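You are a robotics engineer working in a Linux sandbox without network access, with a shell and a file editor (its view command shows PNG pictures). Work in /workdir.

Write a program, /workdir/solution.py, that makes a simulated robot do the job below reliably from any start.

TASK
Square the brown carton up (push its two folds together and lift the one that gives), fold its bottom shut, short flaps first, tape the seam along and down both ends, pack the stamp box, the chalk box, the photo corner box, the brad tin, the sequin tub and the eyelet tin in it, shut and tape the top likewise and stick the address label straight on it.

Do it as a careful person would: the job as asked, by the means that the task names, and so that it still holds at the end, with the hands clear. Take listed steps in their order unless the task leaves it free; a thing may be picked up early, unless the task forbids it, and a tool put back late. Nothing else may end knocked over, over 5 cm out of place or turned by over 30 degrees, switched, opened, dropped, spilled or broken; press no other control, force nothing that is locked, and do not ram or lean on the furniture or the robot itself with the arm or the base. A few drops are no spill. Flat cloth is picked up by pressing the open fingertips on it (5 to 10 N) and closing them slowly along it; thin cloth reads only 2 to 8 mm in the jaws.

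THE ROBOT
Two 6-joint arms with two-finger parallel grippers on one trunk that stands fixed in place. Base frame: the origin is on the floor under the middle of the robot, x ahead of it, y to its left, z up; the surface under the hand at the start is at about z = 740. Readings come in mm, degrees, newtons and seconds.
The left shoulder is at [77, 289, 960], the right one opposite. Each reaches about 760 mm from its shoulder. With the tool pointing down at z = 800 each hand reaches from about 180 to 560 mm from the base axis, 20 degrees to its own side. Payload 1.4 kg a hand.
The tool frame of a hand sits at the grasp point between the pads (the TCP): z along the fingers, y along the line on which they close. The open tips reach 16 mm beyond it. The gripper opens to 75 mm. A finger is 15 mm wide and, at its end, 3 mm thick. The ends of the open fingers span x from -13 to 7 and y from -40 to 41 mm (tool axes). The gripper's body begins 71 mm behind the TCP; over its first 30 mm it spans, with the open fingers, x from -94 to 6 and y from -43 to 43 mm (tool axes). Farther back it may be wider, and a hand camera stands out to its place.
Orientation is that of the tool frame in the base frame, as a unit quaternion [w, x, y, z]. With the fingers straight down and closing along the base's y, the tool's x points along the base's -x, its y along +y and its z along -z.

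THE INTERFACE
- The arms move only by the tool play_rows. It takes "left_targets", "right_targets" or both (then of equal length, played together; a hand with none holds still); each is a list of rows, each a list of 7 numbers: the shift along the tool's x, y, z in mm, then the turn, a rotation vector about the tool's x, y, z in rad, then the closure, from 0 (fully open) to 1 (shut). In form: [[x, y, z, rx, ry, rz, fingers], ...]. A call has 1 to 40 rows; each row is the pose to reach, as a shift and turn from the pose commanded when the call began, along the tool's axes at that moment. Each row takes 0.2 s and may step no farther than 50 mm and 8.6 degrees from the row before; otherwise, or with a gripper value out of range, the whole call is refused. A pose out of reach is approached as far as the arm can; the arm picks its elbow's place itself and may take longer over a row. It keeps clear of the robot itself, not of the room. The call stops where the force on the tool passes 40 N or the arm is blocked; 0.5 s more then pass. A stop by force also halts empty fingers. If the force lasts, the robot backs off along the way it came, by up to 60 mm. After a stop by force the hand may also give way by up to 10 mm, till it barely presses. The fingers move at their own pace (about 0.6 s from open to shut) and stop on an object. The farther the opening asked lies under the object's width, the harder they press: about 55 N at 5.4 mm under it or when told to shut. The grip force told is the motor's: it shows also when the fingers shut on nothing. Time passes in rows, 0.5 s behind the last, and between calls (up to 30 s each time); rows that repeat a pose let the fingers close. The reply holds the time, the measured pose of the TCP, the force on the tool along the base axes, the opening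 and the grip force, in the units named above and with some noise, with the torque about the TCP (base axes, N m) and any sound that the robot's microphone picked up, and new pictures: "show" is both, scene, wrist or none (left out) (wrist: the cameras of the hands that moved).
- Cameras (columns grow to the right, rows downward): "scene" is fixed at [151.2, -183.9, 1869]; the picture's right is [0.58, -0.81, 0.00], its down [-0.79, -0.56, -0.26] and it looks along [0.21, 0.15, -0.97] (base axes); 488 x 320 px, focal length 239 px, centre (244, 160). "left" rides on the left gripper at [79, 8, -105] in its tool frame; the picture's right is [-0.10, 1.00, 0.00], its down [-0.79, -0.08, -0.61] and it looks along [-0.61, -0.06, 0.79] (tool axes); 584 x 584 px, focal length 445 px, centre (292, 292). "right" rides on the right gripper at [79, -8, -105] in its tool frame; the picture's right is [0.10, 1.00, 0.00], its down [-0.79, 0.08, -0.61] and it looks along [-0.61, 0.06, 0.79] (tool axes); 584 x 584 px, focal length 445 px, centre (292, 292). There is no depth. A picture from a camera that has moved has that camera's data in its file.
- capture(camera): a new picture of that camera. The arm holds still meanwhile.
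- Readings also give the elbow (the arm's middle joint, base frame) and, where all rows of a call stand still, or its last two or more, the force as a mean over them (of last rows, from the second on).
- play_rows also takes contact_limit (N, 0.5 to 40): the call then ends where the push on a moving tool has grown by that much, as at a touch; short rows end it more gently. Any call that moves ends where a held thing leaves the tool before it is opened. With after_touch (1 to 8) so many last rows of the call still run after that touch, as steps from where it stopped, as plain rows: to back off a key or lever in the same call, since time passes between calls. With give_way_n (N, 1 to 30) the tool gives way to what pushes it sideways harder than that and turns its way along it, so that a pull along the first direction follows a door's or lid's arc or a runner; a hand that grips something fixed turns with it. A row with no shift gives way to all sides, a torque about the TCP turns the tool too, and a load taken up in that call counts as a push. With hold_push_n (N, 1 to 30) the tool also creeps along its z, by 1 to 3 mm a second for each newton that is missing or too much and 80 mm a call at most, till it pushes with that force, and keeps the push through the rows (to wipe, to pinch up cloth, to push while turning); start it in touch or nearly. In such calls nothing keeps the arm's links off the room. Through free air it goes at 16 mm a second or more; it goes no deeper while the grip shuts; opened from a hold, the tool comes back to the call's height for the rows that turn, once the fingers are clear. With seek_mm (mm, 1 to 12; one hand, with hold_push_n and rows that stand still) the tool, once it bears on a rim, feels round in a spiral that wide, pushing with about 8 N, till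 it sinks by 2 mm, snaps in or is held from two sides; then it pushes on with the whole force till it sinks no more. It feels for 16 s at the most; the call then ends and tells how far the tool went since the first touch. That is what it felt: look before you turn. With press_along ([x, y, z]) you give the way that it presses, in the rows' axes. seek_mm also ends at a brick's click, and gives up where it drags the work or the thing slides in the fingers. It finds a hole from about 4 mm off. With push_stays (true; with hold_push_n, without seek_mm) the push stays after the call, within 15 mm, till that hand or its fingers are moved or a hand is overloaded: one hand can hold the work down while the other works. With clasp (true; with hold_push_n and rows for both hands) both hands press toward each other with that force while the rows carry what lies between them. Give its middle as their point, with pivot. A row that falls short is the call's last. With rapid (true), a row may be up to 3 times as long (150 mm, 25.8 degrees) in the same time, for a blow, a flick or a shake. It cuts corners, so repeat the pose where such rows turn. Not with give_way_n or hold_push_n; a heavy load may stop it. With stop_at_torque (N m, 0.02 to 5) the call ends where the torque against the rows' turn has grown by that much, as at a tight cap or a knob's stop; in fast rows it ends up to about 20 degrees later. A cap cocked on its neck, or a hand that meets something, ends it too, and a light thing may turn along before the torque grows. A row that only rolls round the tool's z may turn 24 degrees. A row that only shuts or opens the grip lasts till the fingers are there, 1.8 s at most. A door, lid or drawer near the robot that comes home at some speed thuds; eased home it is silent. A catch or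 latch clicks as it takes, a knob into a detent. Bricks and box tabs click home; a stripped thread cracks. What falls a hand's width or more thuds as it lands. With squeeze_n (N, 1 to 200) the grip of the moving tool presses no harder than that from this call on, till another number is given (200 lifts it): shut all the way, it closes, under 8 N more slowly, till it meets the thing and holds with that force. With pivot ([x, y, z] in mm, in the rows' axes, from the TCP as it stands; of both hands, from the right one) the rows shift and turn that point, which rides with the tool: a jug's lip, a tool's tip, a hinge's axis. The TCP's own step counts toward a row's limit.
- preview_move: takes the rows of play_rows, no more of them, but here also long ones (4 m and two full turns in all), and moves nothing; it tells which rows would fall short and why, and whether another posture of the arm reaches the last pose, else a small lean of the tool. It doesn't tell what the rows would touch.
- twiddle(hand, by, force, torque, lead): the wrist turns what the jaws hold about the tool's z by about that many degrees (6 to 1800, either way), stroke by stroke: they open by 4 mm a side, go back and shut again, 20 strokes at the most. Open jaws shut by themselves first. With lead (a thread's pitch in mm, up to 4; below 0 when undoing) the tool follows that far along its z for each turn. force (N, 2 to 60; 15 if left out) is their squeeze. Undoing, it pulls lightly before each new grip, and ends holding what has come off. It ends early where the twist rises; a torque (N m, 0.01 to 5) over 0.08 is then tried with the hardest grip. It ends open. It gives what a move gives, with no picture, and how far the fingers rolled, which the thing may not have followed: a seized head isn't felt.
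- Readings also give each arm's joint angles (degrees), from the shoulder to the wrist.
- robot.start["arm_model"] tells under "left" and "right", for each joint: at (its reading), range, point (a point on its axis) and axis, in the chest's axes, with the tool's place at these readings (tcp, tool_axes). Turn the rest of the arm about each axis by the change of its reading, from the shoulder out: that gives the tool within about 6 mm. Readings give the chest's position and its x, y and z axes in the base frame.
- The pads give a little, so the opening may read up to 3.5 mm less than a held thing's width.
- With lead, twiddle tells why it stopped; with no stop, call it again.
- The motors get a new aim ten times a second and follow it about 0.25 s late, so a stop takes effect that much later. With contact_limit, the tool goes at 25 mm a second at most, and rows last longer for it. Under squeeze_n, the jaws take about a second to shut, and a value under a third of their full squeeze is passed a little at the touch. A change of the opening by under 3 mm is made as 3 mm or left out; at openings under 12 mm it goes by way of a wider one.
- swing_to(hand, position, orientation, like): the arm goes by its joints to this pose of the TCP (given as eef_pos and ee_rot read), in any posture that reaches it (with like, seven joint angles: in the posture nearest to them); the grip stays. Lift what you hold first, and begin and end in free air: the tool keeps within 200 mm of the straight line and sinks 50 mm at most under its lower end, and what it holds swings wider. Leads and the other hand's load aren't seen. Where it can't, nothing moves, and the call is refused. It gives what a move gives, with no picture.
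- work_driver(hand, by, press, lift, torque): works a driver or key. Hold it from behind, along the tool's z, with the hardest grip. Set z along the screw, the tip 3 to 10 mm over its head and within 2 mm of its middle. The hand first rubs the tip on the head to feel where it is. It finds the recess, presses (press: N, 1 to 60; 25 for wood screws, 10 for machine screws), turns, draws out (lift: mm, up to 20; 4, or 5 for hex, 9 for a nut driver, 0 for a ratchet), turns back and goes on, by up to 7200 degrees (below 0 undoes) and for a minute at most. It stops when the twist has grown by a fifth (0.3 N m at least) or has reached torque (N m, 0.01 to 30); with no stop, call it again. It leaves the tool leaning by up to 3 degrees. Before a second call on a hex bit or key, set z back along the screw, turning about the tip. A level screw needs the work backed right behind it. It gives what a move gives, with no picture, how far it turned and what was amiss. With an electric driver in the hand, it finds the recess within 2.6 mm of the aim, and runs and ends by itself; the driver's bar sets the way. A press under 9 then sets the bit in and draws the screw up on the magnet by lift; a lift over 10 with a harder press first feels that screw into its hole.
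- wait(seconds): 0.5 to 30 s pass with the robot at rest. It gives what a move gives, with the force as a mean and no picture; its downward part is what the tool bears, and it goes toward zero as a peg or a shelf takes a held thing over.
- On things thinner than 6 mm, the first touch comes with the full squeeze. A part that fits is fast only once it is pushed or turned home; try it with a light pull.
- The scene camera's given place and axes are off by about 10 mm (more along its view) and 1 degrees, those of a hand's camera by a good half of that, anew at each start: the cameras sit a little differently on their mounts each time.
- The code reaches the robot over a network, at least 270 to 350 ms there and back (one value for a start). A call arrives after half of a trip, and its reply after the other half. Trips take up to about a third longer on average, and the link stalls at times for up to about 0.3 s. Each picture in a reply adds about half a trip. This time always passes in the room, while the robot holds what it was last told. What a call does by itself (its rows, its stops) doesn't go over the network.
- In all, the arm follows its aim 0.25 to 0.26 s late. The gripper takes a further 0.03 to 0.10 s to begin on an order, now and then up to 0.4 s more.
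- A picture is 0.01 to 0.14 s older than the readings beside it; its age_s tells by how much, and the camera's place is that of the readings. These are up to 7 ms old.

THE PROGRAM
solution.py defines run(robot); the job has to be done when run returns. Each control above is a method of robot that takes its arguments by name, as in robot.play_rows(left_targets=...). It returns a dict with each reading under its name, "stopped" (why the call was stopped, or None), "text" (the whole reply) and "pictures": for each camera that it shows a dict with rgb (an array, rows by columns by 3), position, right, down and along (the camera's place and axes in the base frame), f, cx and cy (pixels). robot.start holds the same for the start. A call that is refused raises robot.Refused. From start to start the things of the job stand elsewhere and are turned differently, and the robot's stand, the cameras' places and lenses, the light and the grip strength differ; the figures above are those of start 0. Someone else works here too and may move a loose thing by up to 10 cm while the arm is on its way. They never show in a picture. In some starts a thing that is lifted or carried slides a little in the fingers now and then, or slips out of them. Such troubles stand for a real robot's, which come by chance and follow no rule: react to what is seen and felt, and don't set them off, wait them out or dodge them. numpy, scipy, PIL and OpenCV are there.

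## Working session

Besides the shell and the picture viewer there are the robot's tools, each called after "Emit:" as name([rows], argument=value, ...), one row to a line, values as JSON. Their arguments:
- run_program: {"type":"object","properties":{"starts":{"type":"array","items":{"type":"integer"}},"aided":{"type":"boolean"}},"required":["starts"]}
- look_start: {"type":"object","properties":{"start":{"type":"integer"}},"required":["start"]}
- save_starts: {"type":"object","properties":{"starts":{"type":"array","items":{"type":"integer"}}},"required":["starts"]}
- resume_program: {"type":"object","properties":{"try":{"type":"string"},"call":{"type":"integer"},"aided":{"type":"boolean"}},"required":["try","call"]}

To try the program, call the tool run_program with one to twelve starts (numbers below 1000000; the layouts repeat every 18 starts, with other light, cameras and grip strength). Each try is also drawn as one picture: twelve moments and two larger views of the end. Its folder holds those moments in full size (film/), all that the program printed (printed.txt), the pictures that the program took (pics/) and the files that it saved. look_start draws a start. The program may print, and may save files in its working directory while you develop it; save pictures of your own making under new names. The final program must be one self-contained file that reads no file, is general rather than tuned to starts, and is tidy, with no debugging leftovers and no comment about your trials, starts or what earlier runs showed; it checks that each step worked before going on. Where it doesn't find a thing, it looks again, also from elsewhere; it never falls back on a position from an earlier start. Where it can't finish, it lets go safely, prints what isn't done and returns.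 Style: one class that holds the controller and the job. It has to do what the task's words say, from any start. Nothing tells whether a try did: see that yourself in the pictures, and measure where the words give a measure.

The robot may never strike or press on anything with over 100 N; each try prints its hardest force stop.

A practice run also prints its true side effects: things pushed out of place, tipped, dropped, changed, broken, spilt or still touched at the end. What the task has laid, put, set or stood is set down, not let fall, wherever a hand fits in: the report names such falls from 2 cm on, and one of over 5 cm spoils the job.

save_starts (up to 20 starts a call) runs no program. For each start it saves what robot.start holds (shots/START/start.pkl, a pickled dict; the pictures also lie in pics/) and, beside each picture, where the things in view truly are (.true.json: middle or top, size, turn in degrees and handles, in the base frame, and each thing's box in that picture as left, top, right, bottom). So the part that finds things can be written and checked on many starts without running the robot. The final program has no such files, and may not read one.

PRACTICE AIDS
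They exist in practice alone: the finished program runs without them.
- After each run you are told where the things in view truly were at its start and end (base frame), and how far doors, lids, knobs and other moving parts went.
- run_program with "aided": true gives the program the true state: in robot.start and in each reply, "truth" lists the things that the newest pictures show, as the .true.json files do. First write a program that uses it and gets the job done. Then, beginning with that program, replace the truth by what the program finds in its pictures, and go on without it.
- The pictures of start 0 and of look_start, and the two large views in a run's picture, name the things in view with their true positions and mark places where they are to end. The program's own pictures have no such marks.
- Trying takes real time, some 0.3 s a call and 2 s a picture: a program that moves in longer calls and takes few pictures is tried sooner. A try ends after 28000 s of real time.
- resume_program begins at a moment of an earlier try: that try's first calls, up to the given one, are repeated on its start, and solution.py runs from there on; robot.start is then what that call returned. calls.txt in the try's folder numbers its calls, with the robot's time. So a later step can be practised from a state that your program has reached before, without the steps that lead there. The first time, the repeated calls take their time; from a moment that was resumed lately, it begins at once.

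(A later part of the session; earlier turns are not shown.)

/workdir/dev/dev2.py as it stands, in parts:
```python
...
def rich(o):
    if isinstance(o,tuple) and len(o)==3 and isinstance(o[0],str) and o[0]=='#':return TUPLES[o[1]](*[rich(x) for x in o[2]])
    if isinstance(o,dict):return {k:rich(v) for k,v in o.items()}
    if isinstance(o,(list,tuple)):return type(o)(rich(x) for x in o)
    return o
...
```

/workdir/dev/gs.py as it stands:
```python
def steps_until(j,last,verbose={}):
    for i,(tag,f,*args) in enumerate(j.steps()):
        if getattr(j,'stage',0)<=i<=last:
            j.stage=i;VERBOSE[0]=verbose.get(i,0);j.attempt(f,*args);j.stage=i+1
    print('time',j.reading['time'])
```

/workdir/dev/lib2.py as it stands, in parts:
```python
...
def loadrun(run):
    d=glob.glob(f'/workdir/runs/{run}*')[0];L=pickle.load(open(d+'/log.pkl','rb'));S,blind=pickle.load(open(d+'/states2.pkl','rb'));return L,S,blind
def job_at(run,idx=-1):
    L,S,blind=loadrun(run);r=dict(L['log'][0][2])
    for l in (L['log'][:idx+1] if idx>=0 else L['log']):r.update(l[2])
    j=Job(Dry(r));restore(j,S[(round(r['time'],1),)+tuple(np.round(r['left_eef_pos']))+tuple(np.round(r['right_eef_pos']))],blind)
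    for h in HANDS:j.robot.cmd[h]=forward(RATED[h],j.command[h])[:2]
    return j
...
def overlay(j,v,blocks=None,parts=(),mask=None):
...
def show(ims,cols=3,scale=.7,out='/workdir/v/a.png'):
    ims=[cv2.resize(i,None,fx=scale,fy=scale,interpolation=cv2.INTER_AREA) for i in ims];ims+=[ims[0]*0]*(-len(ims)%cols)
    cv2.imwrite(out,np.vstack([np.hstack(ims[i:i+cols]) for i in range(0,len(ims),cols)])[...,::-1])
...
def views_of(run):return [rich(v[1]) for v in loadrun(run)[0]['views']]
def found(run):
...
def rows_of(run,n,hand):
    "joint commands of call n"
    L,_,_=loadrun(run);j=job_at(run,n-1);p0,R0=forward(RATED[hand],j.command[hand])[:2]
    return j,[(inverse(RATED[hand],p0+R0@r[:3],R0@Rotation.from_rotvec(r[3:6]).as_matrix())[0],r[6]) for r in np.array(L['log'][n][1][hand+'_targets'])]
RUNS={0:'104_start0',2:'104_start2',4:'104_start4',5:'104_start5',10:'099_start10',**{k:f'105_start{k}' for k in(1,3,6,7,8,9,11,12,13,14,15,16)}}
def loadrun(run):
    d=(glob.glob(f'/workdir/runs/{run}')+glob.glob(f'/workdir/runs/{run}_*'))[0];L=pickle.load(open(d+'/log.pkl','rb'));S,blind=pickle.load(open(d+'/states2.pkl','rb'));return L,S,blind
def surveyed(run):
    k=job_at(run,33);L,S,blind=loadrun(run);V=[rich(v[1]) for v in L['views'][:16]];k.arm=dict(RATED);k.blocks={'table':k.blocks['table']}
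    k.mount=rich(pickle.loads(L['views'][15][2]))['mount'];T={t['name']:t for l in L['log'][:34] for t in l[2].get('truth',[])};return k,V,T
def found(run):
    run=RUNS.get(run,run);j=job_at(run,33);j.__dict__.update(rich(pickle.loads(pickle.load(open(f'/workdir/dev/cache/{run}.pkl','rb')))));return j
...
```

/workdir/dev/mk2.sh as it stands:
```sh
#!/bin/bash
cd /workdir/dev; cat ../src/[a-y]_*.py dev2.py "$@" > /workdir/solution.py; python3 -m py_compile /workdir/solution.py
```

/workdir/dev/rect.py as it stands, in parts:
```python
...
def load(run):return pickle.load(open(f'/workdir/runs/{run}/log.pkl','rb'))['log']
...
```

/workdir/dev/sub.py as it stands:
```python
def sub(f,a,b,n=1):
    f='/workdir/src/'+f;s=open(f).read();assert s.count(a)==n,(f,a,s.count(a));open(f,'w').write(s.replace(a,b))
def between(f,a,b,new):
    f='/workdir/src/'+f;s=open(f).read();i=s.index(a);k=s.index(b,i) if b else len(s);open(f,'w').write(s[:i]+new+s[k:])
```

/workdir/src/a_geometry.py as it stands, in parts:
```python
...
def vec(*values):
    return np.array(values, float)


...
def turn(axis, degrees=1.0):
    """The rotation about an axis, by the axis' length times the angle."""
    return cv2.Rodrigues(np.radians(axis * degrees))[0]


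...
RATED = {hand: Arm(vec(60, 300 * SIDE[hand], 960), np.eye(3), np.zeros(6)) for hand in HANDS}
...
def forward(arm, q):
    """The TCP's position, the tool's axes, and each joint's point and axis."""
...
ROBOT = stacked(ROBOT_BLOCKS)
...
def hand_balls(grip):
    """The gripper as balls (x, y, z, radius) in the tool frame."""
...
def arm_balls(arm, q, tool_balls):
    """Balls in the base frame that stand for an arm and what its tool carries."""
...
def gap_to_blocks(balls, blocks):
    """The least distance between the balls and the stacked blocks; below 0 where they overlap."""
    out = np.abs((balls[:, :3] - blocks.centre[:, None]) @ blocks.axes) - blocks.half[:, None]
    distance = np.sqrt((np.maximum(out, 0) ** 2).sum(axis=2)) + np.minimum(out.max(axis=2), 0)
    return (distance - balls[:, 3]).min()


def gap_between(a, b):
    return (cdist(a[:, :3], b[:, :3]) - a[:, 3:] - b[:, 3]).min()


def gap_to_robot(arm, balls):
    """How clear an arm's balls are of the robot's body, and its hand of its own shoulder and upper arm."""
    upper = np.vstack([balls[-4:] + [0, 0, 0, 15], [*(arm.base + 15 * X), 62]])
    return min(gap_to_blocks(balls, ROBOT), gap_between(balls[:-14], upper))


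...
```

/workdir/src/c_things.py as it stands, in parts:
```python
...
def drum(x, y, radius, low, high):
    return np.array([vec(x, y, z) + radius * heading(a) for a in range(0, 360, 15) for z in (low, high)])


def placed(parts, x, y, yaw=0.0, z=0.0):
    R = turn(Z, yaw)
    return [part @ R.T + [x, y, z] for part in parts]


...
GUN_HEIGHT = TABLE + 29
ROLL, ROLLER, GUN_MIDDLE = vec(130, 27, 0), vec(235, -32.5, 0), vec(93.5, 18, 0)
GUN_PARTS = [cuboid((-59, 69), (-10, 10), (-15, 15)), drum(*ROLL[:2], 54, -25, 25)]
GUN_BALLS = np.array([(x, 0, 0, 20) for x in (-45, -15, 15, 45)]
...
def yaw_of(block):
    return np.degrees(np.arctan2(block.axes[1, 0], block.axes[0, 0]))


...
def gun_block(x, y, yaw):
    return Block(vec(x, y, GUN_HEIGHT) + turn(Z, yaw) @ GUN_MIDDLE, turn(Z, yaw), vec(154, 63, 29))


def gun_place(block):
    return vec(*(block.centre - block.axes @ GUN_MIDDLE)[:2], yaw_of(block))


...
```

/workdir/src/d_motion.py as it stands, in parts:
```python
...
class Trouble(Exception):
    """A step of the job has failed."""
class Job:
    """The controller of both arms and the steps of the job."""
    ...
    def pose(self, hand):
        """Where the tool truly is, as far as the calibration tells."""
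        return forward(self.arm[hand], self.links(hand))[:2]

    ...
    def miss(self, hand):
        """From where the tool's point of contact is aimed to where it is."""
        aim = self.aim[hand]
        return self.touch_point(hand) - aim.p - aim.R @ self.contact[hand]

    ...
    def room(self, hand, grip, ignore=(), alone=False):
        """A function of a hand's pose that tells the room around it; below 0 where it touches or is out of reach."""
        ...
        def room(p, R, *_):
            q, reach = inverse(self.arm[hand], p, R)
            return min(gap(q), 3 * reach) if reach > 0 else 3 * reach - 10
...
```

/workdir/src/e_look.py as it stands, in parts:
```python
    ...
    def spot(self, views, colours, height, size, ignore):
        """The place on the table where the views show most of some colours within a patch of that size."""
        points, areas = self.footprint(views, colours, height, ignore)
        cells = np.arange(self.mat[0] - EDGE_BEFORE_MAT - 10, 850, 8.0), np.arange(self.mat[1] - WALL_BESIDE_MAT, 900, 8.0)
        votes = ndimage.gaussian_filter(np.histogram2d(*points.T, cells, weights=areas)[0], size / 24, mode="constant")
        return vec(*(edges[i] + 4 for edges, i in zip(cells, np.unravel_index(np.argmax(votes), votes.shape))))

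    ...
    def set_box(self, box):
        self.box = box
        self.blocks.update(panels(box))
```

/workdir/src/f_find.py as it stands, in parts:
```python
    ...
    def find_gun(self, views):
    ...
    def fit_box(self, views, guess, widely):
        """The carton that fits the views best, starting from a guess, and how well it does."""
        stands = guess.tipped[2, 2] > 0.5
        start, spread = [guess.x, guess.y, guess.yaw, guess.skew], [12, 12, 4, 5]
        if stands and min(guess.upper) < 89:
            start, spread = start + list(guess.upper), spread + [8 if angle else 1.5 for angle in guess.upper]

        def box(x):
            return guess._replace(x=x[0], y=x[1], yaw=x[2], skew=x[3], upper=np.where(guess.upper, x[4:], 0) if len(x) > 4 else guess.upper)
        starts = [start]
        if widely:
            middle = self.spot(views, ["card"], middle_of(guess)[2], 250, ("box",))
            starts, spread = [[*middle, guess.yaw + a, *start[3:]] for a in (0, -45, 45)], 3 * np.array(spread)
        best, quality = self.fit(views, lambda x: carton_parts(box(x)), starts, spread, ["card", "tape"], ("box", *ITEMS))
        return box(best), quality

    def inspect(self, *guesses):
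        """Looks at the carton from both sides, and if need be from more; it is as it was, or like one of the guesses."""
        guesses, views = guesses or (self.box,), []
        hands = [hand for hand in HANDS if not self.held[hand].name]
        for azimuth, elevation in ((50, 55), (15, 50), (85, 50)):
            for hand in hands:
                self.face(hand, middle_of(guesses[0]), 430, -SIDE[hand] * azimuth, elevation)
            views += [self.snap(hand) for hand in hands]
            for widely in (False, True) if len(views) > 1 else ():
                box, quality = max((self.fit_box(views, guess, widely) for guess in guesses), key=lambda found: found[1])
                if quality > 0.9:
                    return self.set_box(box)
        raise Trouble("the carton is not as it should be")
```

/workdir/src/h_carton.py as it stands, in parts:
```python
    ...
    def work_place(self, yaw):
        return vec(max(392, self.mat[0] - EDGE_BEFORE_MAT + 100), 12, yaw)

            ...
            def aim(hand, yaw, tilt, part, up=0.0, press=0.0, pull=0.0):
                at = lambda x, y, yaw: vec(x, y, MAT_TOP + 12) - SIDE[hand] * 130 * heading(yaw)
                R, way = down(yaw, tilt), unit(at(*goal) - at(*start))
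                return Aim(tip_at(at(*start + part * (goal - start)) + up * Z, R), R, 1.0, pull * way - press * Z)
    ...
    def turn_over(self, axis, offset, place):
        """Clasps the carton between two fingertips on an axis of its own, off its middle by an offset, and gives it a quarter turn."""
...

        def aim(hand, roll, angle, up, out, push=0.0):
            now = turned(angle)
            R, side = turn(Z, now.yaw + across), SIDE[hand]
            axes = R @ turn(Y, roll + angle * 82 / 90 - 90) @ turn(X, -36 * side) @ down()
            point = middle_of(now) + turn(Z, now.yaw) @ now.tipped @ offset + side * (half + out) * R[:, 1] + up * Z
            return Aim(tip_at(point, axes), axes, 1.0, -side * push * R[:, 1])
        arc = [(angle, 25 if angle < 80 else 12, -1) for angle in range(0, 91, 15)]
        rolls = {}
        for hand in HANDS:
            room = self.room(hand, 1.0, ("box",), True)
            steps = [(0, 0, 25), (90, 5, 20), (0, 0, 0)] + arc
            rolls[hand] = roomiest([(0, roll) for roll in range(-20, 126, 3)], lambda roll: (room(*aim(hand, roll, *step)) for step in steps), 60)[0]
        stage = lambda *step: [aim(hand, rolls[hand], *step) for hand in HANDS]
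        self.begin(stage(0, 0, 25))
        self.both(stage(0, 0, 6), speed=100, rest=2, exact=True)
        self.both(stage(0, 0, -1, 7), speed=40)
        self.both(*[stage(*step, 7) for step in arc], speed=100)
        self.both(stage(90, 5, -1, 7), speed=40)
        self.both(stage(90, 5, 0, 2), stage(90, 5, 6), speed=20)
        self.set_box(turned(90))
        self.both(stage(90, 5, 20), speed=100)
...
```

View /workdir/v/a.png

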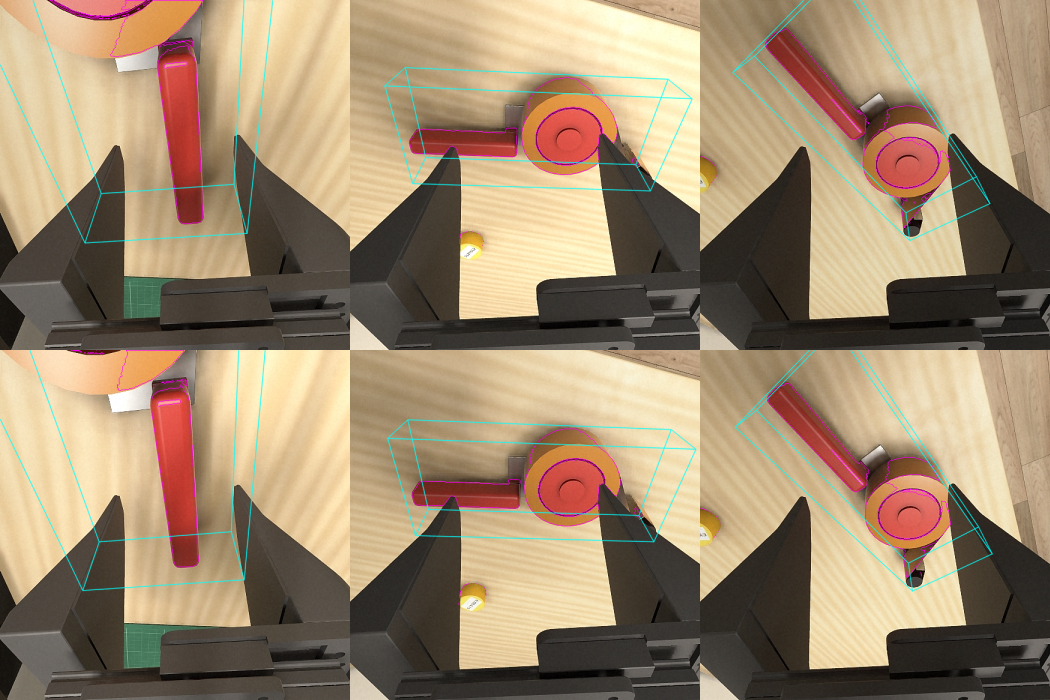

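```bash
cd /workdir/dev; python3 - <<'E'
exec(open('sub.py').read())
between('f_find.py','    def find_gun(self, views):','    def find_item','''    def find_gun(self, views):
        """Finds the gun about where it was, or, given several views, by the red hub of its roll."""
        colours, ignore = ["red", "tape"], ("gun",)
        searches = [([gun_place(self.blocks["gun"])], (8, 8, 4), 60)] if "gun" in self.blocks else []
        if len(views) > 1:
            roll = vec(*self.spot(views, ["red"], GUN_HEIGHT + 25, 75, ignore), 0)
            searches.append(([(*(roll - turn(Z, yaw) @ ROLL)[:2], yaw) for yaw in range(0, 360, 45)], (20, 20, 10), 260))
        for starts, spread, leeway in searches:
            place, quality = self.fit(views, lambda at: placed(GUN_PARTS, *at, GUN_HEIGHT), starts, spread, colours, ignore, leeway)
            if quality > 0.5:
                self.blocks["gun"] = gun_block(*place)
                return True
        return False

''')
E
cat > t6.py <<'E'
exec(open('lib2.py').read())
_fit=Job.fit
def fit(j,*a):r=_fit(j,*a);print('   q',round(r[1],2),end='');return r
Job.fit=fit
ims=[]
for run,a,b in(('106_start10',33,37),('106_start0',33,37),('106_start0',283,293)):
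  L,S,blind=loadrun(run)
  for n,v,st,T in L['views']:
    if a<n<b:
        j=job_at(run,n-1);v=rich(v);g0=gun_place(j.blocks['gun']);ok=j.find_gun([v]);print(n,v.hand,g0,ok,gun_place(j.blocks['gun']));ims.append(overlay(j,v,{},placed(GUN_PARTS,*gun_place(j.blocks['gun']),GUN_HEIGHT),mask=['red','tape']))
show(ims[:3],3,.6)
for k in (0,1,3,7,10,13):
    j=found(k);V=views_of(RUNS[k])[:16];g=j.gun_home;del j.blocks['gun'];t=time.time();print(j.find_gun(V),g,gun_place(j.blocks['gun']),time.time()-t)
E
python3 t6.py
```

```text
   q 0.9236 left [356.6 302.1  -8.9] True [357.4 304.6  -0.1]
   q 0.936 left [308.8 313.    0.3] True [306.9 312.8   0.7]
   q 0.71286 left [360. 475. 100.] True [362.3 476.4  94.6]
   q 0.97288 left [360. 475. 100.] True [361.7 471.7 100.4]
   q 0.88290 left [361.7 471.6 100.5] True [361.8 471.2 100.4]
   q 0.8292 left [361.7 471.6 100.5] True [360.1 490.8 100.6]
   q 0.9True [300.4 311.6   1.2] [300.6 311.7   1.1] 2.8310985565185547Traceback (most recent call last):
  File "/workdir/dev/t6.py", line 13, in <module>
    j=found(k);V=views_of(RUNS[k])[:16];g=j.gun_home;del j.blocks['gun'];t=time.time();print(j.find_gun(V),g,gun_place(j.blocks['gun']),time.time()-t)
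                                                                                             ~~~~~~~~~~^^^
  File "ALL", line 1001, in find_gun
  File "ALL", line 856, in spot
  File "ALL", line 846, in footprint
  File "ALL", line 826, in mask
KeyError: 'left'
```

View /workdir/v/a.png

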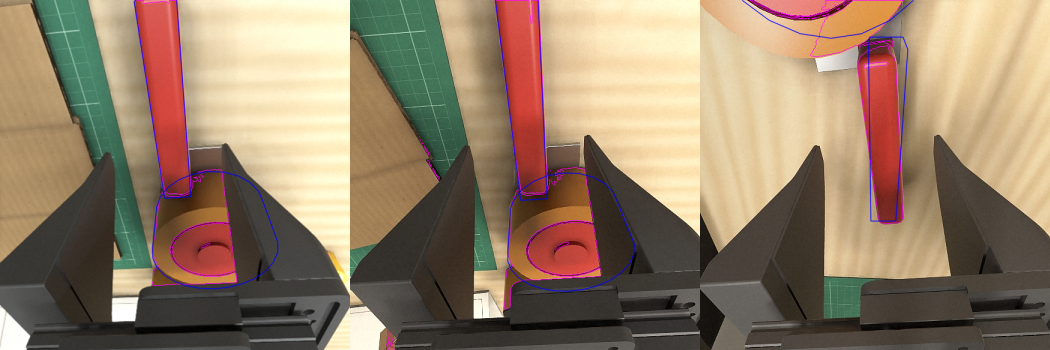

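```bash
cd /workdir/dev; python3 - <<'E'
exec(open('sub.py').read())
sub('f_find.py','colours, ignore = ["red", "tape"], ("gun",)','colours, ignore = ["red"], ("gun",)')
sub('f_find.py','self.spot(views, ["red"], GUN_HEIGHT + 25, 75, ignore)','self.spot(views, colours, GUN_HEIGHT + 25, 75, ignore)')
sub('c_things.py','drum(*ROLL[:2], 54, -25, 25)]','drum(*ROLL[:2], 37, 24, 26)]')
E
cat > t6.py <<'E'
exec(open('lib2.py').read())
_fit=Job.fit
def fit(j,*a):r=_fit(j,*a);print('   q',round(r[1],2),end=' ');return r
Job.fit=fit
ims=[]
for run,a,b in(('106_start10',33,37),('106_start0',33,37),('106_start0',283,299)):
  L,S,blind=loadrun(run)
  for n,v,st,T in L['views']:
    if a<n<b:
        j=job_at(run,n-1);v=rich(v);g0=gun_place(j.blocks['gun']);ok=j.find_gun([v]);print(n,v.hand,g0,ok,gun_place(j.blocks['gun']));ims.append(overlay(j,v,{},placed(GUN_PARTS,*gun_place(j.blocks['gun']),GUN_HEIGHT),mask=['red']))
show([ims[i] for i in(0,2,3)],3,.6)
for k in (0,1,3,7,10,13):
    _,V,T=surveyed(RUNS[k]);j=job_at(RUNS[k],33);j.__dict__.update(rich(pickle.loads(pickle.load(open(f'cache/{RUNS[k]}.pkl','rb')))));g=j.gun_home;del j.blocks['gun'];t=time.time()
    if 'left' not in j.cast:print('nocast');continue
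    print(j.find_gun(V),g,gun_place(j.blocks['gun']),j.blocks['gun'].centre,T.get('red tape gun',{}).get('centre'))
E
python3 t6.py
```

```text
   q 0.94 36 left [356.6 302.1  -8.9] True [353.1 304.6   0. ]
   q 0.96 36 left [308.8 313.    0.3] True [300.  312.8   0.8]
   q 0.93 286 left [360. 475. 100.] True [363.2 473.7 100.2]
   q 0.96 288 left [360. 475. 100.] True [361.6 471.5 100.4]
   q 0.97 290 left [361.7 471.6 100.5] True [361.9 470.6 100.4]
   q 0.96 292 left [361.7 471.6 100.5] True [363.2 474.2 100.3]
   q 0.95 294 left [361.7 471.6 100.5] True [361.8 471.7 100.4]
   q 0.97 296 left [362.1 471.8 100.4] True [362.2 470.8 100.4]
   q 0.95 298 left [362.1 471.8 100.4] True [362.6 474.3 100.5]
   q 0.95 True [300.4 311.6   1.2] [300.2 311.6   1.2] [393.3 331.6 769. ] [394.0, 331.0, 769.0]Traceback (most recent call last):
  File "/workdir/dev/t6.py", line 15, in <module>
    print(j.find_gun(V),g,gun_place(j.blocks['gun']),j.blocks['gun'].centre,T.get('red tape gun',{}).get('centre'))
          ~~~~~~~~~~^^^
  File "ALL", line 1001, in find_gun
  File "ALL", line 856, in spot
  File "ALL", line 846, in footprint
  File "ALL", line 826, in mask
KeyError: 'left'
```

View /workdir/v/a.png

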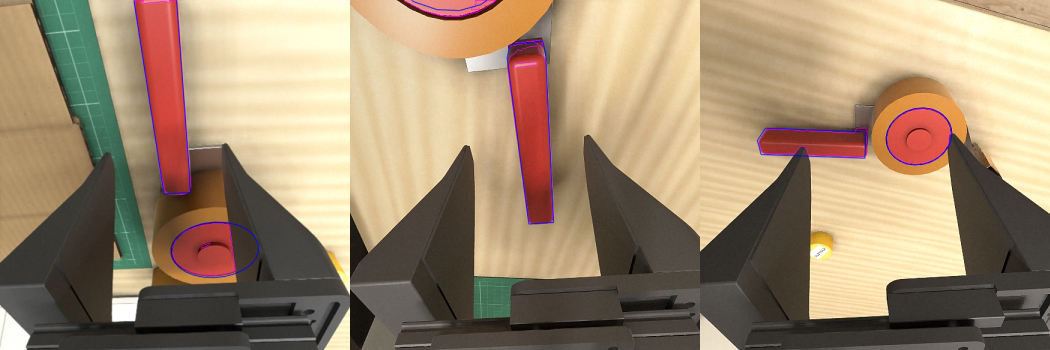

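```bash
cd /workdir/dev; python3 - <<'E'
exec(open('sub.py').read())
between('f_find.py','        stands = guess.tipped[2, 2] > 0.5','        starts = [start]','''        loose = (0 < guess.upper) & (guess.upper < 30)
        start, spread = [*guess[:3], guess.skew, *guess.upper[loose]], [12, 12, 4, 5] + [8] * loose.sum()

        def box(x):
            upper = guess.upper.copy()
            upper[loose] = x[4:]
            return guess._replace(x=x[0], y=x[1], yaw=x[2], skew=x[3], upper=upper)
''')
sub('f_find.py','''                box, quality = max((self.fit_box(views, guess, widely) for guess in guesses), key=lambda found: found[1])
''','''                fits = [self.fit_box(views, guess, widely) for guess in guesses]
                box, quality = max(fits, key=lambda found: found[1] + 0.012 * (found is fits[0]))
''')
sub('f_find.py','it is as it was, or like one of the guesses."""','it is as it was, or like one of the guesses, best the first."""')
E
cat > t6.py <<'E'
exec(open('lib2.py').read())
run='106_start0';L,S,blind=loadrun(run);ims=[]
for n in range(47,70):
    l=L['log'][n];r=l[2];j=job_at(run,n);t=[t for t in r.get('truth',[]) if t['name']=='stamp box']
    print(n,l[0],j.pose('right')[0].round(),j.miss('right').round(),r['right_width'],r['right_wrist_force'],j.blocks['stamp box'].centre.round() if 'stamp box' in j.blocks else '',round(yaw_of(j.blocks['stamp box'])) if 'stamp box' in j.blocks else '',[(x['centre'],x['yaw']) for x in t])
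for n,v,st,T in L['views']:
    if 47<n<66 and rich(v).hand=='right':
        j=job_at(run,n+1);v=rich(v);ims.append(overlay(j,v,{'s':j.blocks['stamp box']},mask=['blue']))
show(ims[:3],3,.6)
E
python3 t6.py
```

```text
47 play_rows [ 262. -339.  966.] [2. 1. 1.] 75.0 [-4.3, -0.6, -2.0] [ 251. -226.  755.] 69 [([253.0, -226.0, 755.0], -111.0)]
48 play_rows [ 262. -339.  966.] [2. 1. 1.] 75.0 [-4.1, 0.9, -2.3] [ 251. -226.  755.] 69 [([253.0, -226.0, 755.0], -111.0)]
49 play_rows [ 242. -246.  838.] [0. 0. 0.] 69.9 [6.0, -1.8, -0.3] [ 253. -226.  755.] 69 [([253.0, -226.0, 755.0], -111.0)]Traceback (most recent call last):
  File "/workdir/dev/t6.py", line 5, in <module>
    print(n,l[0],j.pose('right')[0].round(),j.miss('right').round(),r['right_width'],r['right_wrist_force'],j.blocks['stamp box'].centre.round() if 'stamp box' in j.blocks else '',round(yaw_of(j.blocks['stamp box'])) if 'stamp box' in j.blocks else '',[(x['centre'],x['yaw']) for x in t])
                                                                    ~^^^^^^^^^^^^^^^
KeyError: 'right_width'
```

View /workdir/v/a.png

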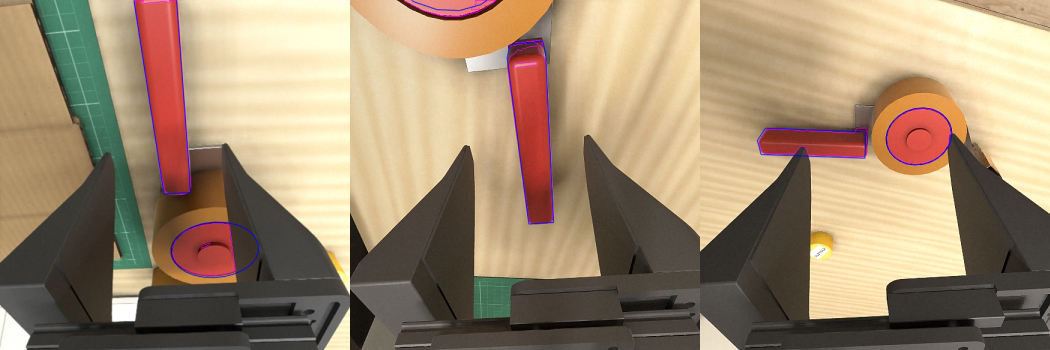

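```bash
cd /workdir/dev; cat > t6.py <<'E'
exec(open('lib2.py').read())
run='106_start0';L,S,blind=loadrun(run);ims=[]
for n in list(range(50,57))+list(range(63,68)):
    l=L['log'][n];j=job_at(run,n);r=j.reading;t=[t for t in r.get('truth',[]) if t['name']=='stamp box']
    print(n,l[0],{k:v for k,v in l[1].items() if 'targ' not in k},j.pose('right')[0].round(),j.miss('right').round(),r['right_width'],r['right_grasp_force'],r['right_wrist_force'],round(r['time'],1),[(x['centre'],x['yaw']) for x in t])
E
python3 t6.py
```

```text
50 capture {'camera': 'right'} [ 242. -246.  838.] [0. 0. 0.] 69.9 0.1 [6.0, -1.8, -0.3] 128.0 [([253.0, -226.0, 755.0], -111.0)]
51 play_rows {} [ 247. -246.  800.] [0. 0. 0.] 69.9 0.0 [0.0, -0.5, 5.3] 130.8 [([246.0, -324.0, 755.0], -108.0)]
52 play_rows {} [ 245. -246.  769.] [-1.  0. -0.] 69.9 0.0 [-1.1, 0.9, 4.8] 133.0 [([246.0, -324.0, 755.0], -108.0)]
53 play_rows {'squeeze_n': 25} [ 245. -246.  768.] [-1. -0. -1.] 0.0 29.9 [-0.7, 2.3, 4.6] 138.3 [([246.0, -324.0, 755.0], -108.0)]
54 play_rows {} [ 244. -246.  768.] [-1. -0. -1.] 0.0 29.4 [-0.8, 1.6, 5.1] 139.6 [([246.0, -324.0, 755.0], -108.0)]
55 play_rows {'squeeze_n': 200} [ 244. -246.  768.] [-2. -0. -1.] 0.0 29.2 [0.3, 1.3, 4.6] 141.6 [([246.0, -324.0, 755.0], -108.0)]
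56 play_rows {} [ 244. -246.  768.] [ 0. -0. -0.] 0.0 29.4 [0.0, 2.2, 3.3] 142.9 [([246.0, -324.0, 755.0], -108.0)]
63 play_rows {} [ 245. -245.  838.] [-1.  2. -1.] 69.9 0.1 [6.5, 2.4, 0.5] 159.8 []
64 capture {'camera': 'right'} [ 245. -245.  838.] [-1.  2. -1.] 69.9 0.1 [6.5, 2.4, 0.5] 159.8 [([246.0, -324.0, 755.0], -108.0)]
65 play_rows {} [ 240. -344.  840.] [-0. -0. -0.] 69.9 0.2 [-3.8, 3.9, -1.0] 162.9 [([246.0, -324.0, 755.0], -108.0)]
66 capture {'camera': 'right'} [ 240. -344.  840.] [-0. -0. -0.] 69.9 0.2 [-3.8, 3.9, -1.0] 162.9 [([246.0, -324.0, 755.0], -108.0)]
67 play_rows {} [ 238. -344.  799.] [0. 0. 0.] 69.9 0.1 [0.4, 0.3, 4.3] 165.7 [([246.0, -324.0, 755.0], -108.0)]
```

```bash
cd /workdir/dev; cat > g5.py <<'E'
def experiment(j):steps_until(j,14,{12:2})
E
./mk2.sh gs.py g5.py
```

```text
(no output)
```

Emit:
resume_program(try="106_start0", call=283, aided=true)

```text
start 0: the program ran to its end; ended at 1198 s after 93 calls; force stops 0; side effects: none; picture: runs/107_start0/film.png
truly, at the start (base frame, mm): stamp box middle [253.0, -226.0, 755.0], turned -111.0 degrees; brown carton inside top [291.0, 99.0, 825.0], turned -78.0 degrees; chalk box middle [398.0, -221.0, 751.0], turned -35.0 degrees; photo corner box middle [530.0, -193.0, 758.0], turned -120.0 degrees; brad tin middle [317.0, -395.0, 752.0], turned 94.0 degrees; sequin tub middle [615.0, -235.0, 759.0], turned 104.0 degrees; eyelet tin middle [593.0, 504.0, 755.0], turned -25.0 degrees; address label middle [485.0, -379.0, 815.0], turned -60.0 degrees; brown carton back bottom flap middle [280.0, -67.0, 753.0], turned to 0.0 degrees (shut 90.0, open 0.0); brown carton back wall middle [369.0, -47.0, 753.0], turned to 178.0 degrees (shut 90.0, open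 0.0); brown carton left wall middle [329.0, 138.0, 750.0], turned to 2.0 degrees (shut 90.0, open 0.0); brown carton left bottom flap middle [243.0, 119.0, 750.0], turned to 0.0 degrees (shut 90.0, open 0.0); brown carton front bottom flap middle [246.0, 89.0, 743.0], turned to 0.0 degrees (shut 90.0, open 0.0); brown carton left top flap middle [414.0, 157.0, 750.0], turned to 0.0 degrees (shut 90.0, open 0.0); brown carton front top flap middle [424.0, 128.0, 743.0], turned to 0.0 degrees (shut 90.0, open 0.0); brown carton back top flap middle [458.0, -28.0, 753.0], turned to 0.0 degrees (shut 90.0, open 0.0)
truly, at the end (base frame, mm): brown carton middle [322.0, -33.0, 794.0], turned 120.0 degrees; stamp box middle [245.0, -332.0, 755.0], turned 85.0 degrees; brown carton inside top [393.0, 9.0, 749.0], turned 120.0 degrees; chalk box middle [361.0, -310.0, 751.0], turned 0.0 degrees; photo corner box middle [456.0, -251.0, 757.0], turned -151.0 degrees; brad tin middle [317.0, -395.0, 752.0], turned 94.0 degrees; sequin tub middle [615.0, -235.0, 759.0], turned 104.0 degrees; eyelet tin middle [593.0, 504.0, 755.0], turned -25.0 degrees; address label middle [485.0, -379.0, 815.0], turned -60.0 degrees; brown carton right top flap middle [335.0, 107.0, 881.0], turned to 1.1 degrees (shut 90.0, open 0.0); brown carton front top flap middle [322.0, -33.0, 885.0], turned to 0.2 degrees (shut 90.0, open 0.0); brown carton left top flap middle [448.0, -85.0, 881.0], turned to 0.9 degrees (shut 90.0, open 0.0); brown carton back top flap middle [460.0, 55.0, 885.0], turned to 0.3 degrees (shut 90.0, open 0.0); brown carton right wall middle [335.0, 108.0, 794.0], turned to 87.6 degrees (shut 90.0, open 0.0); brown carton right bottom flap middle [357.0, 74.0, 747.0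], turned to 89.8 degrees (shut 90.0, open 0.0); brown carton left wall middle [448.0, -85.0, 794.0], turned to 87.6 degrees (shut 90.0, open 0.0)
truly, parts that move: brown carton back bottom flap turns from 90 (shut) to 0 (open) degrees: 0 at the start, -1.7 to 90.3 on the way, 90 at the end; brown carton back wall turns from 90 (shut) to 0 (open) degrees: 178 at the start, 45 to 178 on the way, 92.4 at the end; brown carton left wall turns from 90 (shut) to 0 (open) degrees: 2 at the start, 2 to 135 on the way, 87.6 at the end; brown carton left bottom flap turns from 90 (shut) to 0 (open) degrees: 0 at the start, 0 to 139.8 on the way, 89.9 at the end; brown carton front bottom flap turns from 90 (shut) to 0 (open) degrees: 0 at the start, -2.7 to 90.3 on the way, 90.1 at the end; brown carton left top flap turns from 90 (shut) to 0 (open) degrees: 0 at the start, 0 to 3.4 on the way, 0.9 at the end; brown carton front top flap turns from 90 (shut) to 0 (open) degrees: 0 at the start, 0 to 4.4 on the way, 0.2 at the end; brown carton back top flap turns from 90 (shut) to 0 (open) degrees: 0 at the start, -1.9 to 4.6 on the way, 0.3 at the end
0/90 T1/-/-/- [410.0, -60.0, 873.0] 24.0 90
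  TEXT 32 heard: snap
  [32] l[492 58 877] e[ 2 1 -0] F[17 1 -5] W88/92 B90/-/90/90 T1/-/-/- [410.0, -60.0, 873.0] 24.0 90
  [33] l[517 67 873] e[ 1 -0 -4] F[-16 -0 -6] r[245 -48 884] e[ 2 -0 -1] F[ 7 4 -2] W88/92 B90/-/90/90 T1/-/-/- [410.0, -59.0, 873.0] 24.0 90
  [34] r[ 259 -340 951] e[1 0 2] F[-6 2 -4] W88/92 B90/90/90/90 T1/-/-/- [410.0, -59.0, 873.0] 24.0 90
  [35] l[372 662 816] e[-0 -3 -3] F[ 6 1 -6] W88/92 B90/90/90/90 T1/-/0/- [410.0, -59.0, 873.0] 24.0 90
  [36] l[378 671 782] e[ 5 6 14] F[ 2 -2 1] W88/92 B90/90/90/90 T1/-/0/- [410.0, -59.0, 873.0] 24.0 90
  [37] l[380 674 781] e[ 6 9 17] F[ 0 -2 5] W88/92 B90/-/90/- T1/-/0/- [410.0, -59.0, 873.0] 24.0 90
  [38] l[377 672 776] e[ 4 7 12] F[ 1 -1 3] W88/92 B90/-/90/- T1/-/0/- [410.0, -59.0, 873.0] 24.0 90
  [39] l[341 461 818] e[1 8 5] F[-0 0 -4] W88/92 B90/-/90/- T1/-/0/- [410.0, -59.0, 873.0] 24.0 90
  [40] l[ 272 117 1079] e[-1 0 1] F[ 1 1 -5] W88/92 B90/90/90/90 T1/-/0/- [410.0, -59.0, 873.0] 24.0 90
  [41] r[ 231 -142 1050] e[0 1 1] F[ 0 -1 -4] W88/92 B90/90/90/90 T1/-/0/- [410.0, -59.0, 873.0] 24.0 90
  [43] box [377.  17.  24.  88.] [90. 90. 90. 90.] q0.98 err[-1.9  0.1 -1. ] 0.4 W88/92 B90/90/90/90 T1/-/-/-
tape_seam 0-43
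  TEXT 44 left hand out of reach, approached as far as the arm can: row 28 (row 28: the arm would meet the robot's body; short by 10.0 mm and 2.0 degrees)
In turn_upright, a move was stopped (a pose was out of reach).
  [52] box [379.  18.  24.  86.] [90. 90. 90. 90.] q0.99 err[-1.6  0.5 -1. ] 0.2 W88/92 B90/90/90/90 T1/-/-/-
  TEXT 53 left hand out of reach, approached as far as the arm can: row 19 (row 19: the arm would meet the robot's body; short by 11.0 mm and 4.0 degrees)
In turn_upright, a move was stopped (a pose was out of reach).
  TEXT 54 left hand out of reach, approached as far as the arm can: row 1 (row 1: the arm would meet the robot's body; short by 5.0 mm and 2.0 degrees)
While letting go, a move was stopped (a pose was out of reach).
  [58] box [381.  19.  24.  88.] [90. 90. 90. 90.] q0.99 err[ 1.6  1.6 -1. ] 0.4 W88/92 B90/90/90/90 T1/-/-/-
  [70] box [387.  15.   0.  88.] [90. 90. 90. 90.] q0.98 err[-0.4  3.7  6.1] -89.6 W88/92 B90/90/90/90 T1/-/0/0
  [82] box [382.  14.  -1.  88.] [90. 90. 90. 90.] q0.99 err[1.1 1.  0. ] -0.1 W-/92 B-/90/-/90 T1/1/0/0
turn_upright 43-82
  [93] box [390.  13. -60.  92.] [0. 0. 0. 0.] q0.98 err[-1.2  2.6  0. ] 0.3 W88/92 B-/90/-/- T1/1/0/0
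turn_for_packing 82-93
time 1197.3
```

```bash
cd /workdir/dev; head -44 ../runs/107_start0/printed.txt | cut -c1-200; ls ../runs/107_start0/pics | head -80 | tr '\n' ' '
```

```text
state 0.8000000000000682 /workdir/runs/106_start0/states2.pkl
  [1] r[ 258 -339 949] e[-0 1 0] F[1 1 3] W90/90 B87/87/53/53 T-/-/-/0 [412.0, -66.0, 873.0] 23.0 90
  [2] l[353 501 810] e[-2 1 -4] F[-2 -2 2] W90/90 B87/87/53/53 T1/-/2/0 [412.0, -66.0, 873.0] 23.0 90
  [4] l[362 495 775] e[ 3 -2 1] F[1 2 3] W90/- B87/-/53/53 T1/-/2/- [412.0, -66.0, 873.0] 23.0 90
  [5] l[359 495 744] e[ 0 -2 0] F[ 1 -0 4] W90/- B87/-/53/53 T1/-/2/- [412.0, -66.0, 873.0] 23.0 90
  [6] l[359 495 744] e[-0 -2 -0] F[ 1 -1 6] W90/- B87/-/53/53 T1/-/2/- [412.0, -66.0, 873.0] 23.0 90
  [7] l[356 708 842] e[ 3 -2 3] F[ 0 -0 -9] W90/- B87/-/53/53 T1/-/2/- [412.0, -66.0, 873.0] 23.0 90
  [8] l[244 -51 885] e[ 1 -4 6] F[-2 -1 0] W90/90 B87/-/53/53 T1/-/2/- [412.0, -66.0, 873.0] 23.0 90
  [9] r[436 35 999] e[-1 1 -1] F[-10 -6 -4] W90/90 B87/87/53/53 T1/-/2/- [412.0, -66.0, 873.0] 23.0 90
  [10] r[430 33 925] e[-6 -2 -4] F[ 2 0 16] W90/92 B90/90/90/90 T1/-/-/- [402.0, -67.0, 873.0] 23.0 90
  [11] l[254 -47 879] e[-0 -4 -0] F[-0 -7 -1] W-/92 B90/90/90/90 T-/-/-/- [402.0, -67.0, 873.0] 23.0 90
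  TEXT 12 heard: rip
  [12] l[266 -42 878] e[-1 -5 -1] F[ -5 -10 -3] r[430 34 925] e[-7 -0 -4] F[-0 0 13] W-/92 B90/90/90/90 T-/-/-/- [404.0, -65.0, 874.0] 23.0 90
  TEXT 13 heard: rip
  [13] l[263 -38 907] e[-1 0 -8] F[ -3 -2 -11] W-/92 B90/90/90/90 T-/-/-/- [404.0, -65.0, 874.0] 23.0 90
  TEXT 14 heard: rip
  [14] l[262 -38 921] e[-3 -0 -8] F[ -1 -2 -11] W-/92 B90/90/90/90 T-/-/-/- [404.0, -65.0, 874.0] 23.0 90
  [15] l[280 -28 937] e[16 10 2] F[-0 -2 -8] W-/92 B90/90/90/90 T-/-/-/- [402.0, -65.0, 873.0] 23.0 90
  TEXT 16 heard: rip
  [16] l[315 -14 935] e[ 4 4 -2] F[-4 2 -1] r[431 36 926] e[-6 1 -3] F[-1 -2 10] W-/92 B90/90/90/90 T-/-/-/- [402.0, -65.0, 873.0] 23.0 90
  [17] r[ 434  39 1035] e[-3 4 -0] F[-11 -6 -7] W-/92 B90/90/90/90 T-/-/-/- [403.0, -65.0, 873.0] 23.0 90
  [18] r[ 260 -340 950] e[1 0 1] F[ 6 -1 1] W88/92 B90/90/90/90 T-/-/-/- [403.0, -65.0, 873.0] 23.0 90
  TEXT 19 heard: rip, rip, rip, rip, rip
  [20] l[446 37 934] e[-8 -4 -3] F[-11  0  1] W88/92 B90/90/90/90 T-/-/-/- [403.0, -66.0, 873.0] 23.0 90
  [21] r[239 -50 884] e[ 1 -1 -1] F[ 2 -2 2] W88/92 B90/90/90/90 T1/-/-/- [403.0, -66.0, 873.0] 23.0 90
  TEXT 22 heard: rip
  [22] l[459 43 935] e[-9 -4 -0] F[-12 -0 -2] W88/92 B90/90/90/90 T1/-/-/- [403.0, -66.0, 873.0] 23.0 90
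  [23] l[468 47 934] e[-9 -4 -1] F[-13  1 -2] W88/92 B90/-/90/90 T1/-/-/- [403.0, -66.0, 873.0] 23.0 90
  [24] l[476 50 934] e[-9 -4 -1] F[-12  1 -2] W88/92 B90/-/90/90 T1/-/-/- [403.0, -66.0, 873.0] 23.0 90
  [25] l[483 53 934] e[-9 -4 -1] F[-13 -1 -2] W88/92 B90/-/90/90 T1/-/-/- [409.0, -64.0, 878.0] 23.0 90
  [26] l[489 56 934] e[-8 -4 -1] F[-14  0 -2] W88/92 B90/-/90/90 T1/-/-/- [413.0, -62.0, 881.0] 23.0 90
  TEXT 27 heard: rip
  [27] l[489 59 899] e[-1 3 -8] F[11 2 -2] r[273 -32 891] e[3 3 6] F[-11 -5  0] W88/92 B90/-/90/90 T1/-/-/- [409.0, -61.0, 873.0] 24.0 90
  TEXT 28 heard: rip
  [28] l[490 59 869] e[-0 3 -8] F[6 4 1] W88/92 B90/-/90/90 T1/-/-/- [409.0, -61.0, 873.0] 24.0 90
  [29] l[492 59 869] e[ 2 2 -8] F[-0 1 -1] r[273 -32 891] e[2 3 6] F[-6 -4 1] W88/92 B90/-/90/90 T1/-/-/- [409.0, -60.0, 873.0] 24.0 90
  [30] l[491 57 876] e[ 1 1 -1] F[18 0 -5] W88/92 B90/-/90/90 T1/-/-/- [409.0, -60.0, 873.0] 24.0 90
  [31] l[491 57 877] e[ 1 0 -0] F[18 1 -5] W88/92 B90/-/90/90 T1/-/-/- [410.0, -60.0, 873.0] 24.0 90
  TEXT 32 heard: snap
  [32] l[492 58 877] e[ 2 1 -0] F[17 1 -5] W88/92 B90/-/90/90 T1/-/-/- [410.0, -60.0, 873.0] 24.0 90
  [33] l[517 67 873] e[ 1 -0 -4] F[-16 -0 -6] r[245 -48 884] e[ 2 -0 -1] F[ 7 4 -2] W88/92 B90/-/90/90 T1/-/-/- [410.0, -59.0, 873.0] 24.0 90
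  [34] r[ 259 -340 951] e[1 0 2] F[-6 2 -4] W88/92 B90/90/90/90 T1/-/-/- [410.0, -59.0, 873.0] 24.0 90
  [35] l[372 662 816] e[-0 -3 -3] F[ 6 1 -6] W88/92 B90/90/90/90 T1/-/0/- [410.0, -59.0, 873.0] 24.0 90
  [36] l[378 671 782] e[ 5 6 14] F[ 2 -2 1] W88/92 B90/90/90/90 T1/-/0/- [410.0, -59.0, 873.0] 24.0 90
333_right.json 333_right.png 334_scene.json 334_scene.png 335_scene.json 335_scene.png 336_left.json 336_left.png 337_scene.json 337_scene.png 338_scene.json 338_scene.png 339_scene.json 339_scene.png 340_scene.json 340_scene.png 341_scene.json 341_scene.png 342_scene.json 342_scene.png 343_scene.json 343_scene.png 344_scene.json 344_scene.png 345_scene.json 345_scene.png 346_scene.json 346_scene.png 347_scene.json 347_scene.png 348_scene.json 348_scene.png 349_scene.json 349_scene.png 350_scene.json 350_scene.png 351_scene.json 351_scene.png 352_scene.json 352_scene.png 353_scene.json 353_scene.png 354_scene.json 354_scene.png 355_scene.json 355_scene.png 356_scene.json 356_scene.png 357_scene.json 357_scene.png 358_scene.json 358_scene.png 359_scene.json 359_scene.png 360_scene.json 360_scene.png 361_scene.json 361_scene.png 362_scene.json 362_scene.png 363_scene.json 363_scene.png 364_scene.json 364_scene.png 365_scene.json 365_scene.png 366_scene.json 366_scene.png 367_scene.json 367_scene.png 368_scene.json 368_scene.png 369_scene.json 369_scene.png 370_scene.json 370_scene.png 371_scene.json 371_scene.png 372_scene.json 372_scene.png 
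```

```bash
cd /workdir/dev; cat > pv.py <<'E'
exec(open('lib2.py').read())
# usage: pv.py run n1 n2 ... : hand views at calls
run=sys.argv[1];L,S,blind=loadrun(run);want=[int(a) for a in sys.argv[2:]]
print([n for n,*_ in L['views']])
show([rich(v).rgb for n,v,st,T in L['views'] if n in want],min(3,len(want)) if len(want)!=4 else 2,.75 if len(want)<5 else .6)
E
python3 pv.py 107_start0 42 43 69 70
```

```text
[3, 42, 43, 51, 52, 57, 58, 69, 70, 81, 82, 92, 93]
```

View /workdir/v/a.png

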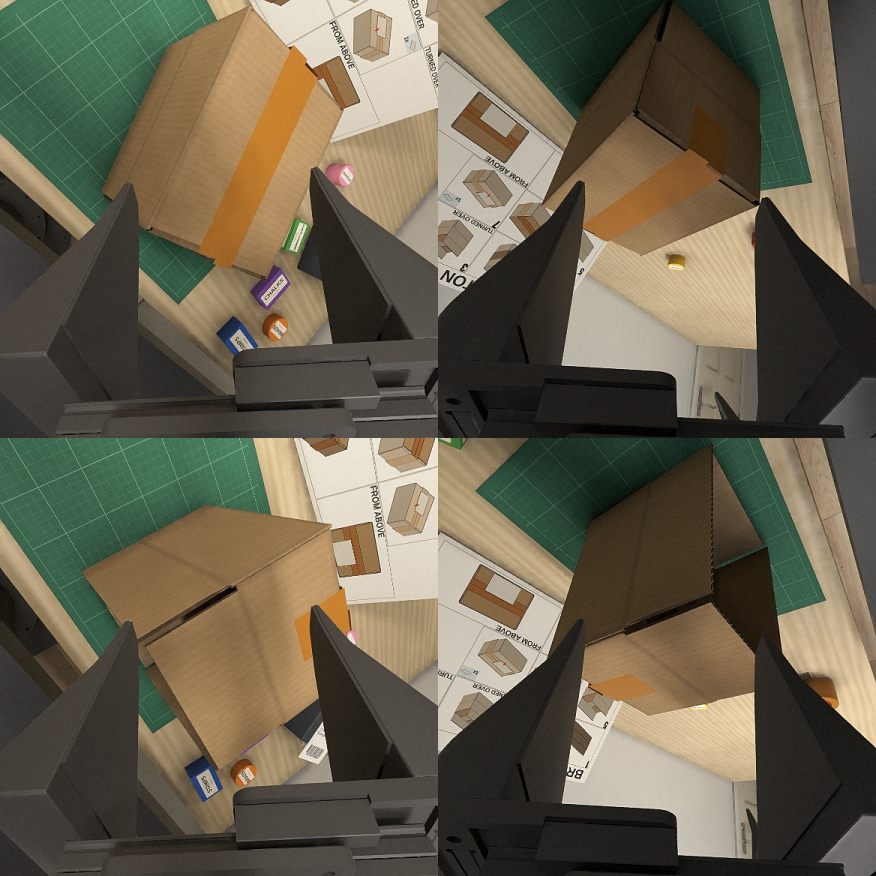

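```bash
cd /workdir/dev; cat > t6.py <<'E'
exec(open('lib2.py').read())
for n,rows in((44,(24,26,27,28,29)),(53,(17,18,19,20)),(59,(-3,-1)),(61,(-1,)),(62,(-1,))):
    j,R=rows_of('107_start0',n,'left');print(n,len(R))
    for i in rows:
        if i>len(R):continue
        q,g=R[i-1 if i>0 else i];B=arm_balls(RATED['left'],q,hand_balls(g))
        d=[gap_to_blocks(B[k:k+1],ROBOT) for k in range(len(B))];k=np.argmin(d)
        upper=np.vstack([B[-4:]+[0,0,0,15],[*(RATED['left'].base+15*X),62]]);D=cdist(B[:-14,:3],upper[:,:3])-B[:-14,3:]-upper[:,3]
        print('  ',i,np.degrees(q).round(),forward(RATED['left'],q)[0].round(),'blk',round(d[k]),k-len(B),B[k].round(),'self',round(D.min()))
E
python3 t6.py
```

```text
44 31
   24 [-34.   2.  83. -70.  47. -21.] [365. 225. 895.] blk 53 -12 [182. 217. 976.  35.] self 79
   26 [-40.   5.  83. -69.  38. -23.] [347. 173. 870.] blk 41 -16 [210. 167. 818.  15.] self 78
   27 [-43.   7.  83. -68.  34. -24.] [332. 149. 857.] blk 25 -15 [192. 143. 815.  15.] self 77
   28 [-46.   8.  84. -67.  30. -25.] [315. 127. 844.] blk 11 -15 [173. 137. 809.  15.] self 76
   29 [-46.   8.  84. -67.  30. -25.] [315. 127. 844.] blk 11 -15 [173. 137. 809.  15.] self 76
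53 22
   17 [-41.  -2.  76. -44.  34. -23.] [341. 158. 856.] blk 27 -15 [197. 150. 829.  15.] self 95
   18 [-43.   1.  79. -53.  30. -25.] [333. 140. 853.] blk 20 -15 [189. 140. 824.  15.] self 88
   19 [-44.   4.  82. -62.  26. -27.] [322. 124. 853.] blk 10 -15 [179. 132. 821.  15.] self 79
   20 [-44.   4.  82. -62.  26. -27.] [322. 124. 853.] blk 10 -15 [179. 132. 821.  15.] self 79
59 24
   -3 [-44.   3.  82. -62.  29. -27.] [327. 129. 860.] blk 16 -15 [185. 131. 824.  15.] self 80
   -1 [-44.   3.  82. -62.  29. -27.] [327. 129. 860.] blk 16 -15 [185. 131. 824.  15.] self 80
61 4
   -1 [-45.   8.  76. -63.  31. -28.] [347. 108. 864.] blk 36 -15 [206. 106. 826.  15.] self 108
62 4
   -1 [-47.   9.  73. -64.  26. -30.] [350.  72. 881.] blk 40 -15 [210.  79. 839.  15.] self 124
```

```bash
cd /workdir/dev; python3 - <<'E'
exec(open('sub.py').read())
sub('a_geometry.py','return min(gap_to_blocks(balls, ROBOT), gap_between(balls[:-14], upper))','return min(gap_to_blocks(balls, ROBOT) - 10, gap_between(balls[:-14], upper))')
E
cat > t6.py <<'E'
exec(open('lib2.py').read())
j=job_at('107_start0',43);b0=j.box
_r=roomiest;RR=[]
def roomiest(*a):r=_r(*a);RR.append((r[0],round(r[1])));return r
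def stop(j,s):raise Trouble('x')
Job.begin=stop
for x,y,yaw in((377,17,24),(410,18,27),(430,40,35),(392,12,0)):
  for d in(1,-1):
    j.set_box(b0._replace(x=x,y=y,yaw=yaw));RR.clear()
    try:j.turn_over(d*Y,vec(0,0,-9.5),j.work_place(0))
    except Trouble:print(x,y,yaw,d,RR)
E
python3 t6.py
```

```text
377 17 24 1 [(16, 4), (22, 60)]
377 17 24 -1 [(97, -219), (79, -133)]
410 18 27 1 [(22, 25), (25, 60)]
410 18 27 -1 [(103, -252), (79, -133)]
430 40 35 1 [(22, 33), (28, 54)]
430 40 35 -1 [(103, -268), (79, -133)]
392 12 0 1 [(25, 49), (28, 54)]
392 12 0 -1 [(91, -163), (94, -188)]
```

```bash
cd /workdir/dev; python3 - <<'E'
exec(open('sub.py').read())
sub('h_carton.py','def aim(hand, roll, angle, up, out, push=0.0):','def aim(hand, roll, lean, angle, up, out, push=0.0):')
sub('h_carton.py','turn(X, -36 * side)','turn(X, -lean * side)')
sub('h_carton.py','''        rolls = {}
''','''        holds, options = {}, [(0.7 * (lean - 36), (roll, lean)) for roll in range(-20, 126, 3) for lean in (36, 42, 48)]
''')
sub('h_carton.py','''rolls[hand] = roomiest([(0, roll) for roll in range(-20, 126, 3)], lambda roll: (room(*aim(hand, roll, *step)) for step in steps), 60)[0]''','''holds[hand] = roomiest(options, lambda hold: (room(*aim(hand, *hold, *step)) for step in steps), 40)[0]''')
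sub('h_carton.py','aim(hand, rolls[hand], *step)','aim(hand, *holds[hand], *step)')
E
sed -i 's/for d in(1,-1)/for d in(1,)/' t6.py; python3 t6.py
cat > g5.py <<'E'
def experiment(j):steps_until(j,25,{23:2,24:1})
E
./mk2.sh gs.py g5.py
```

```text
377 17 24 1 [((16, 36), 4), ((10, 36), 40)]
410 18 27 1 [((22, 36), 25), ((13, 36), 40)]
430 40 35 1 [((22, 36), 33), ((19, 36), 40)]
392 12 0 1 [((22, 36), 40), ((19, 36), 40)]
```

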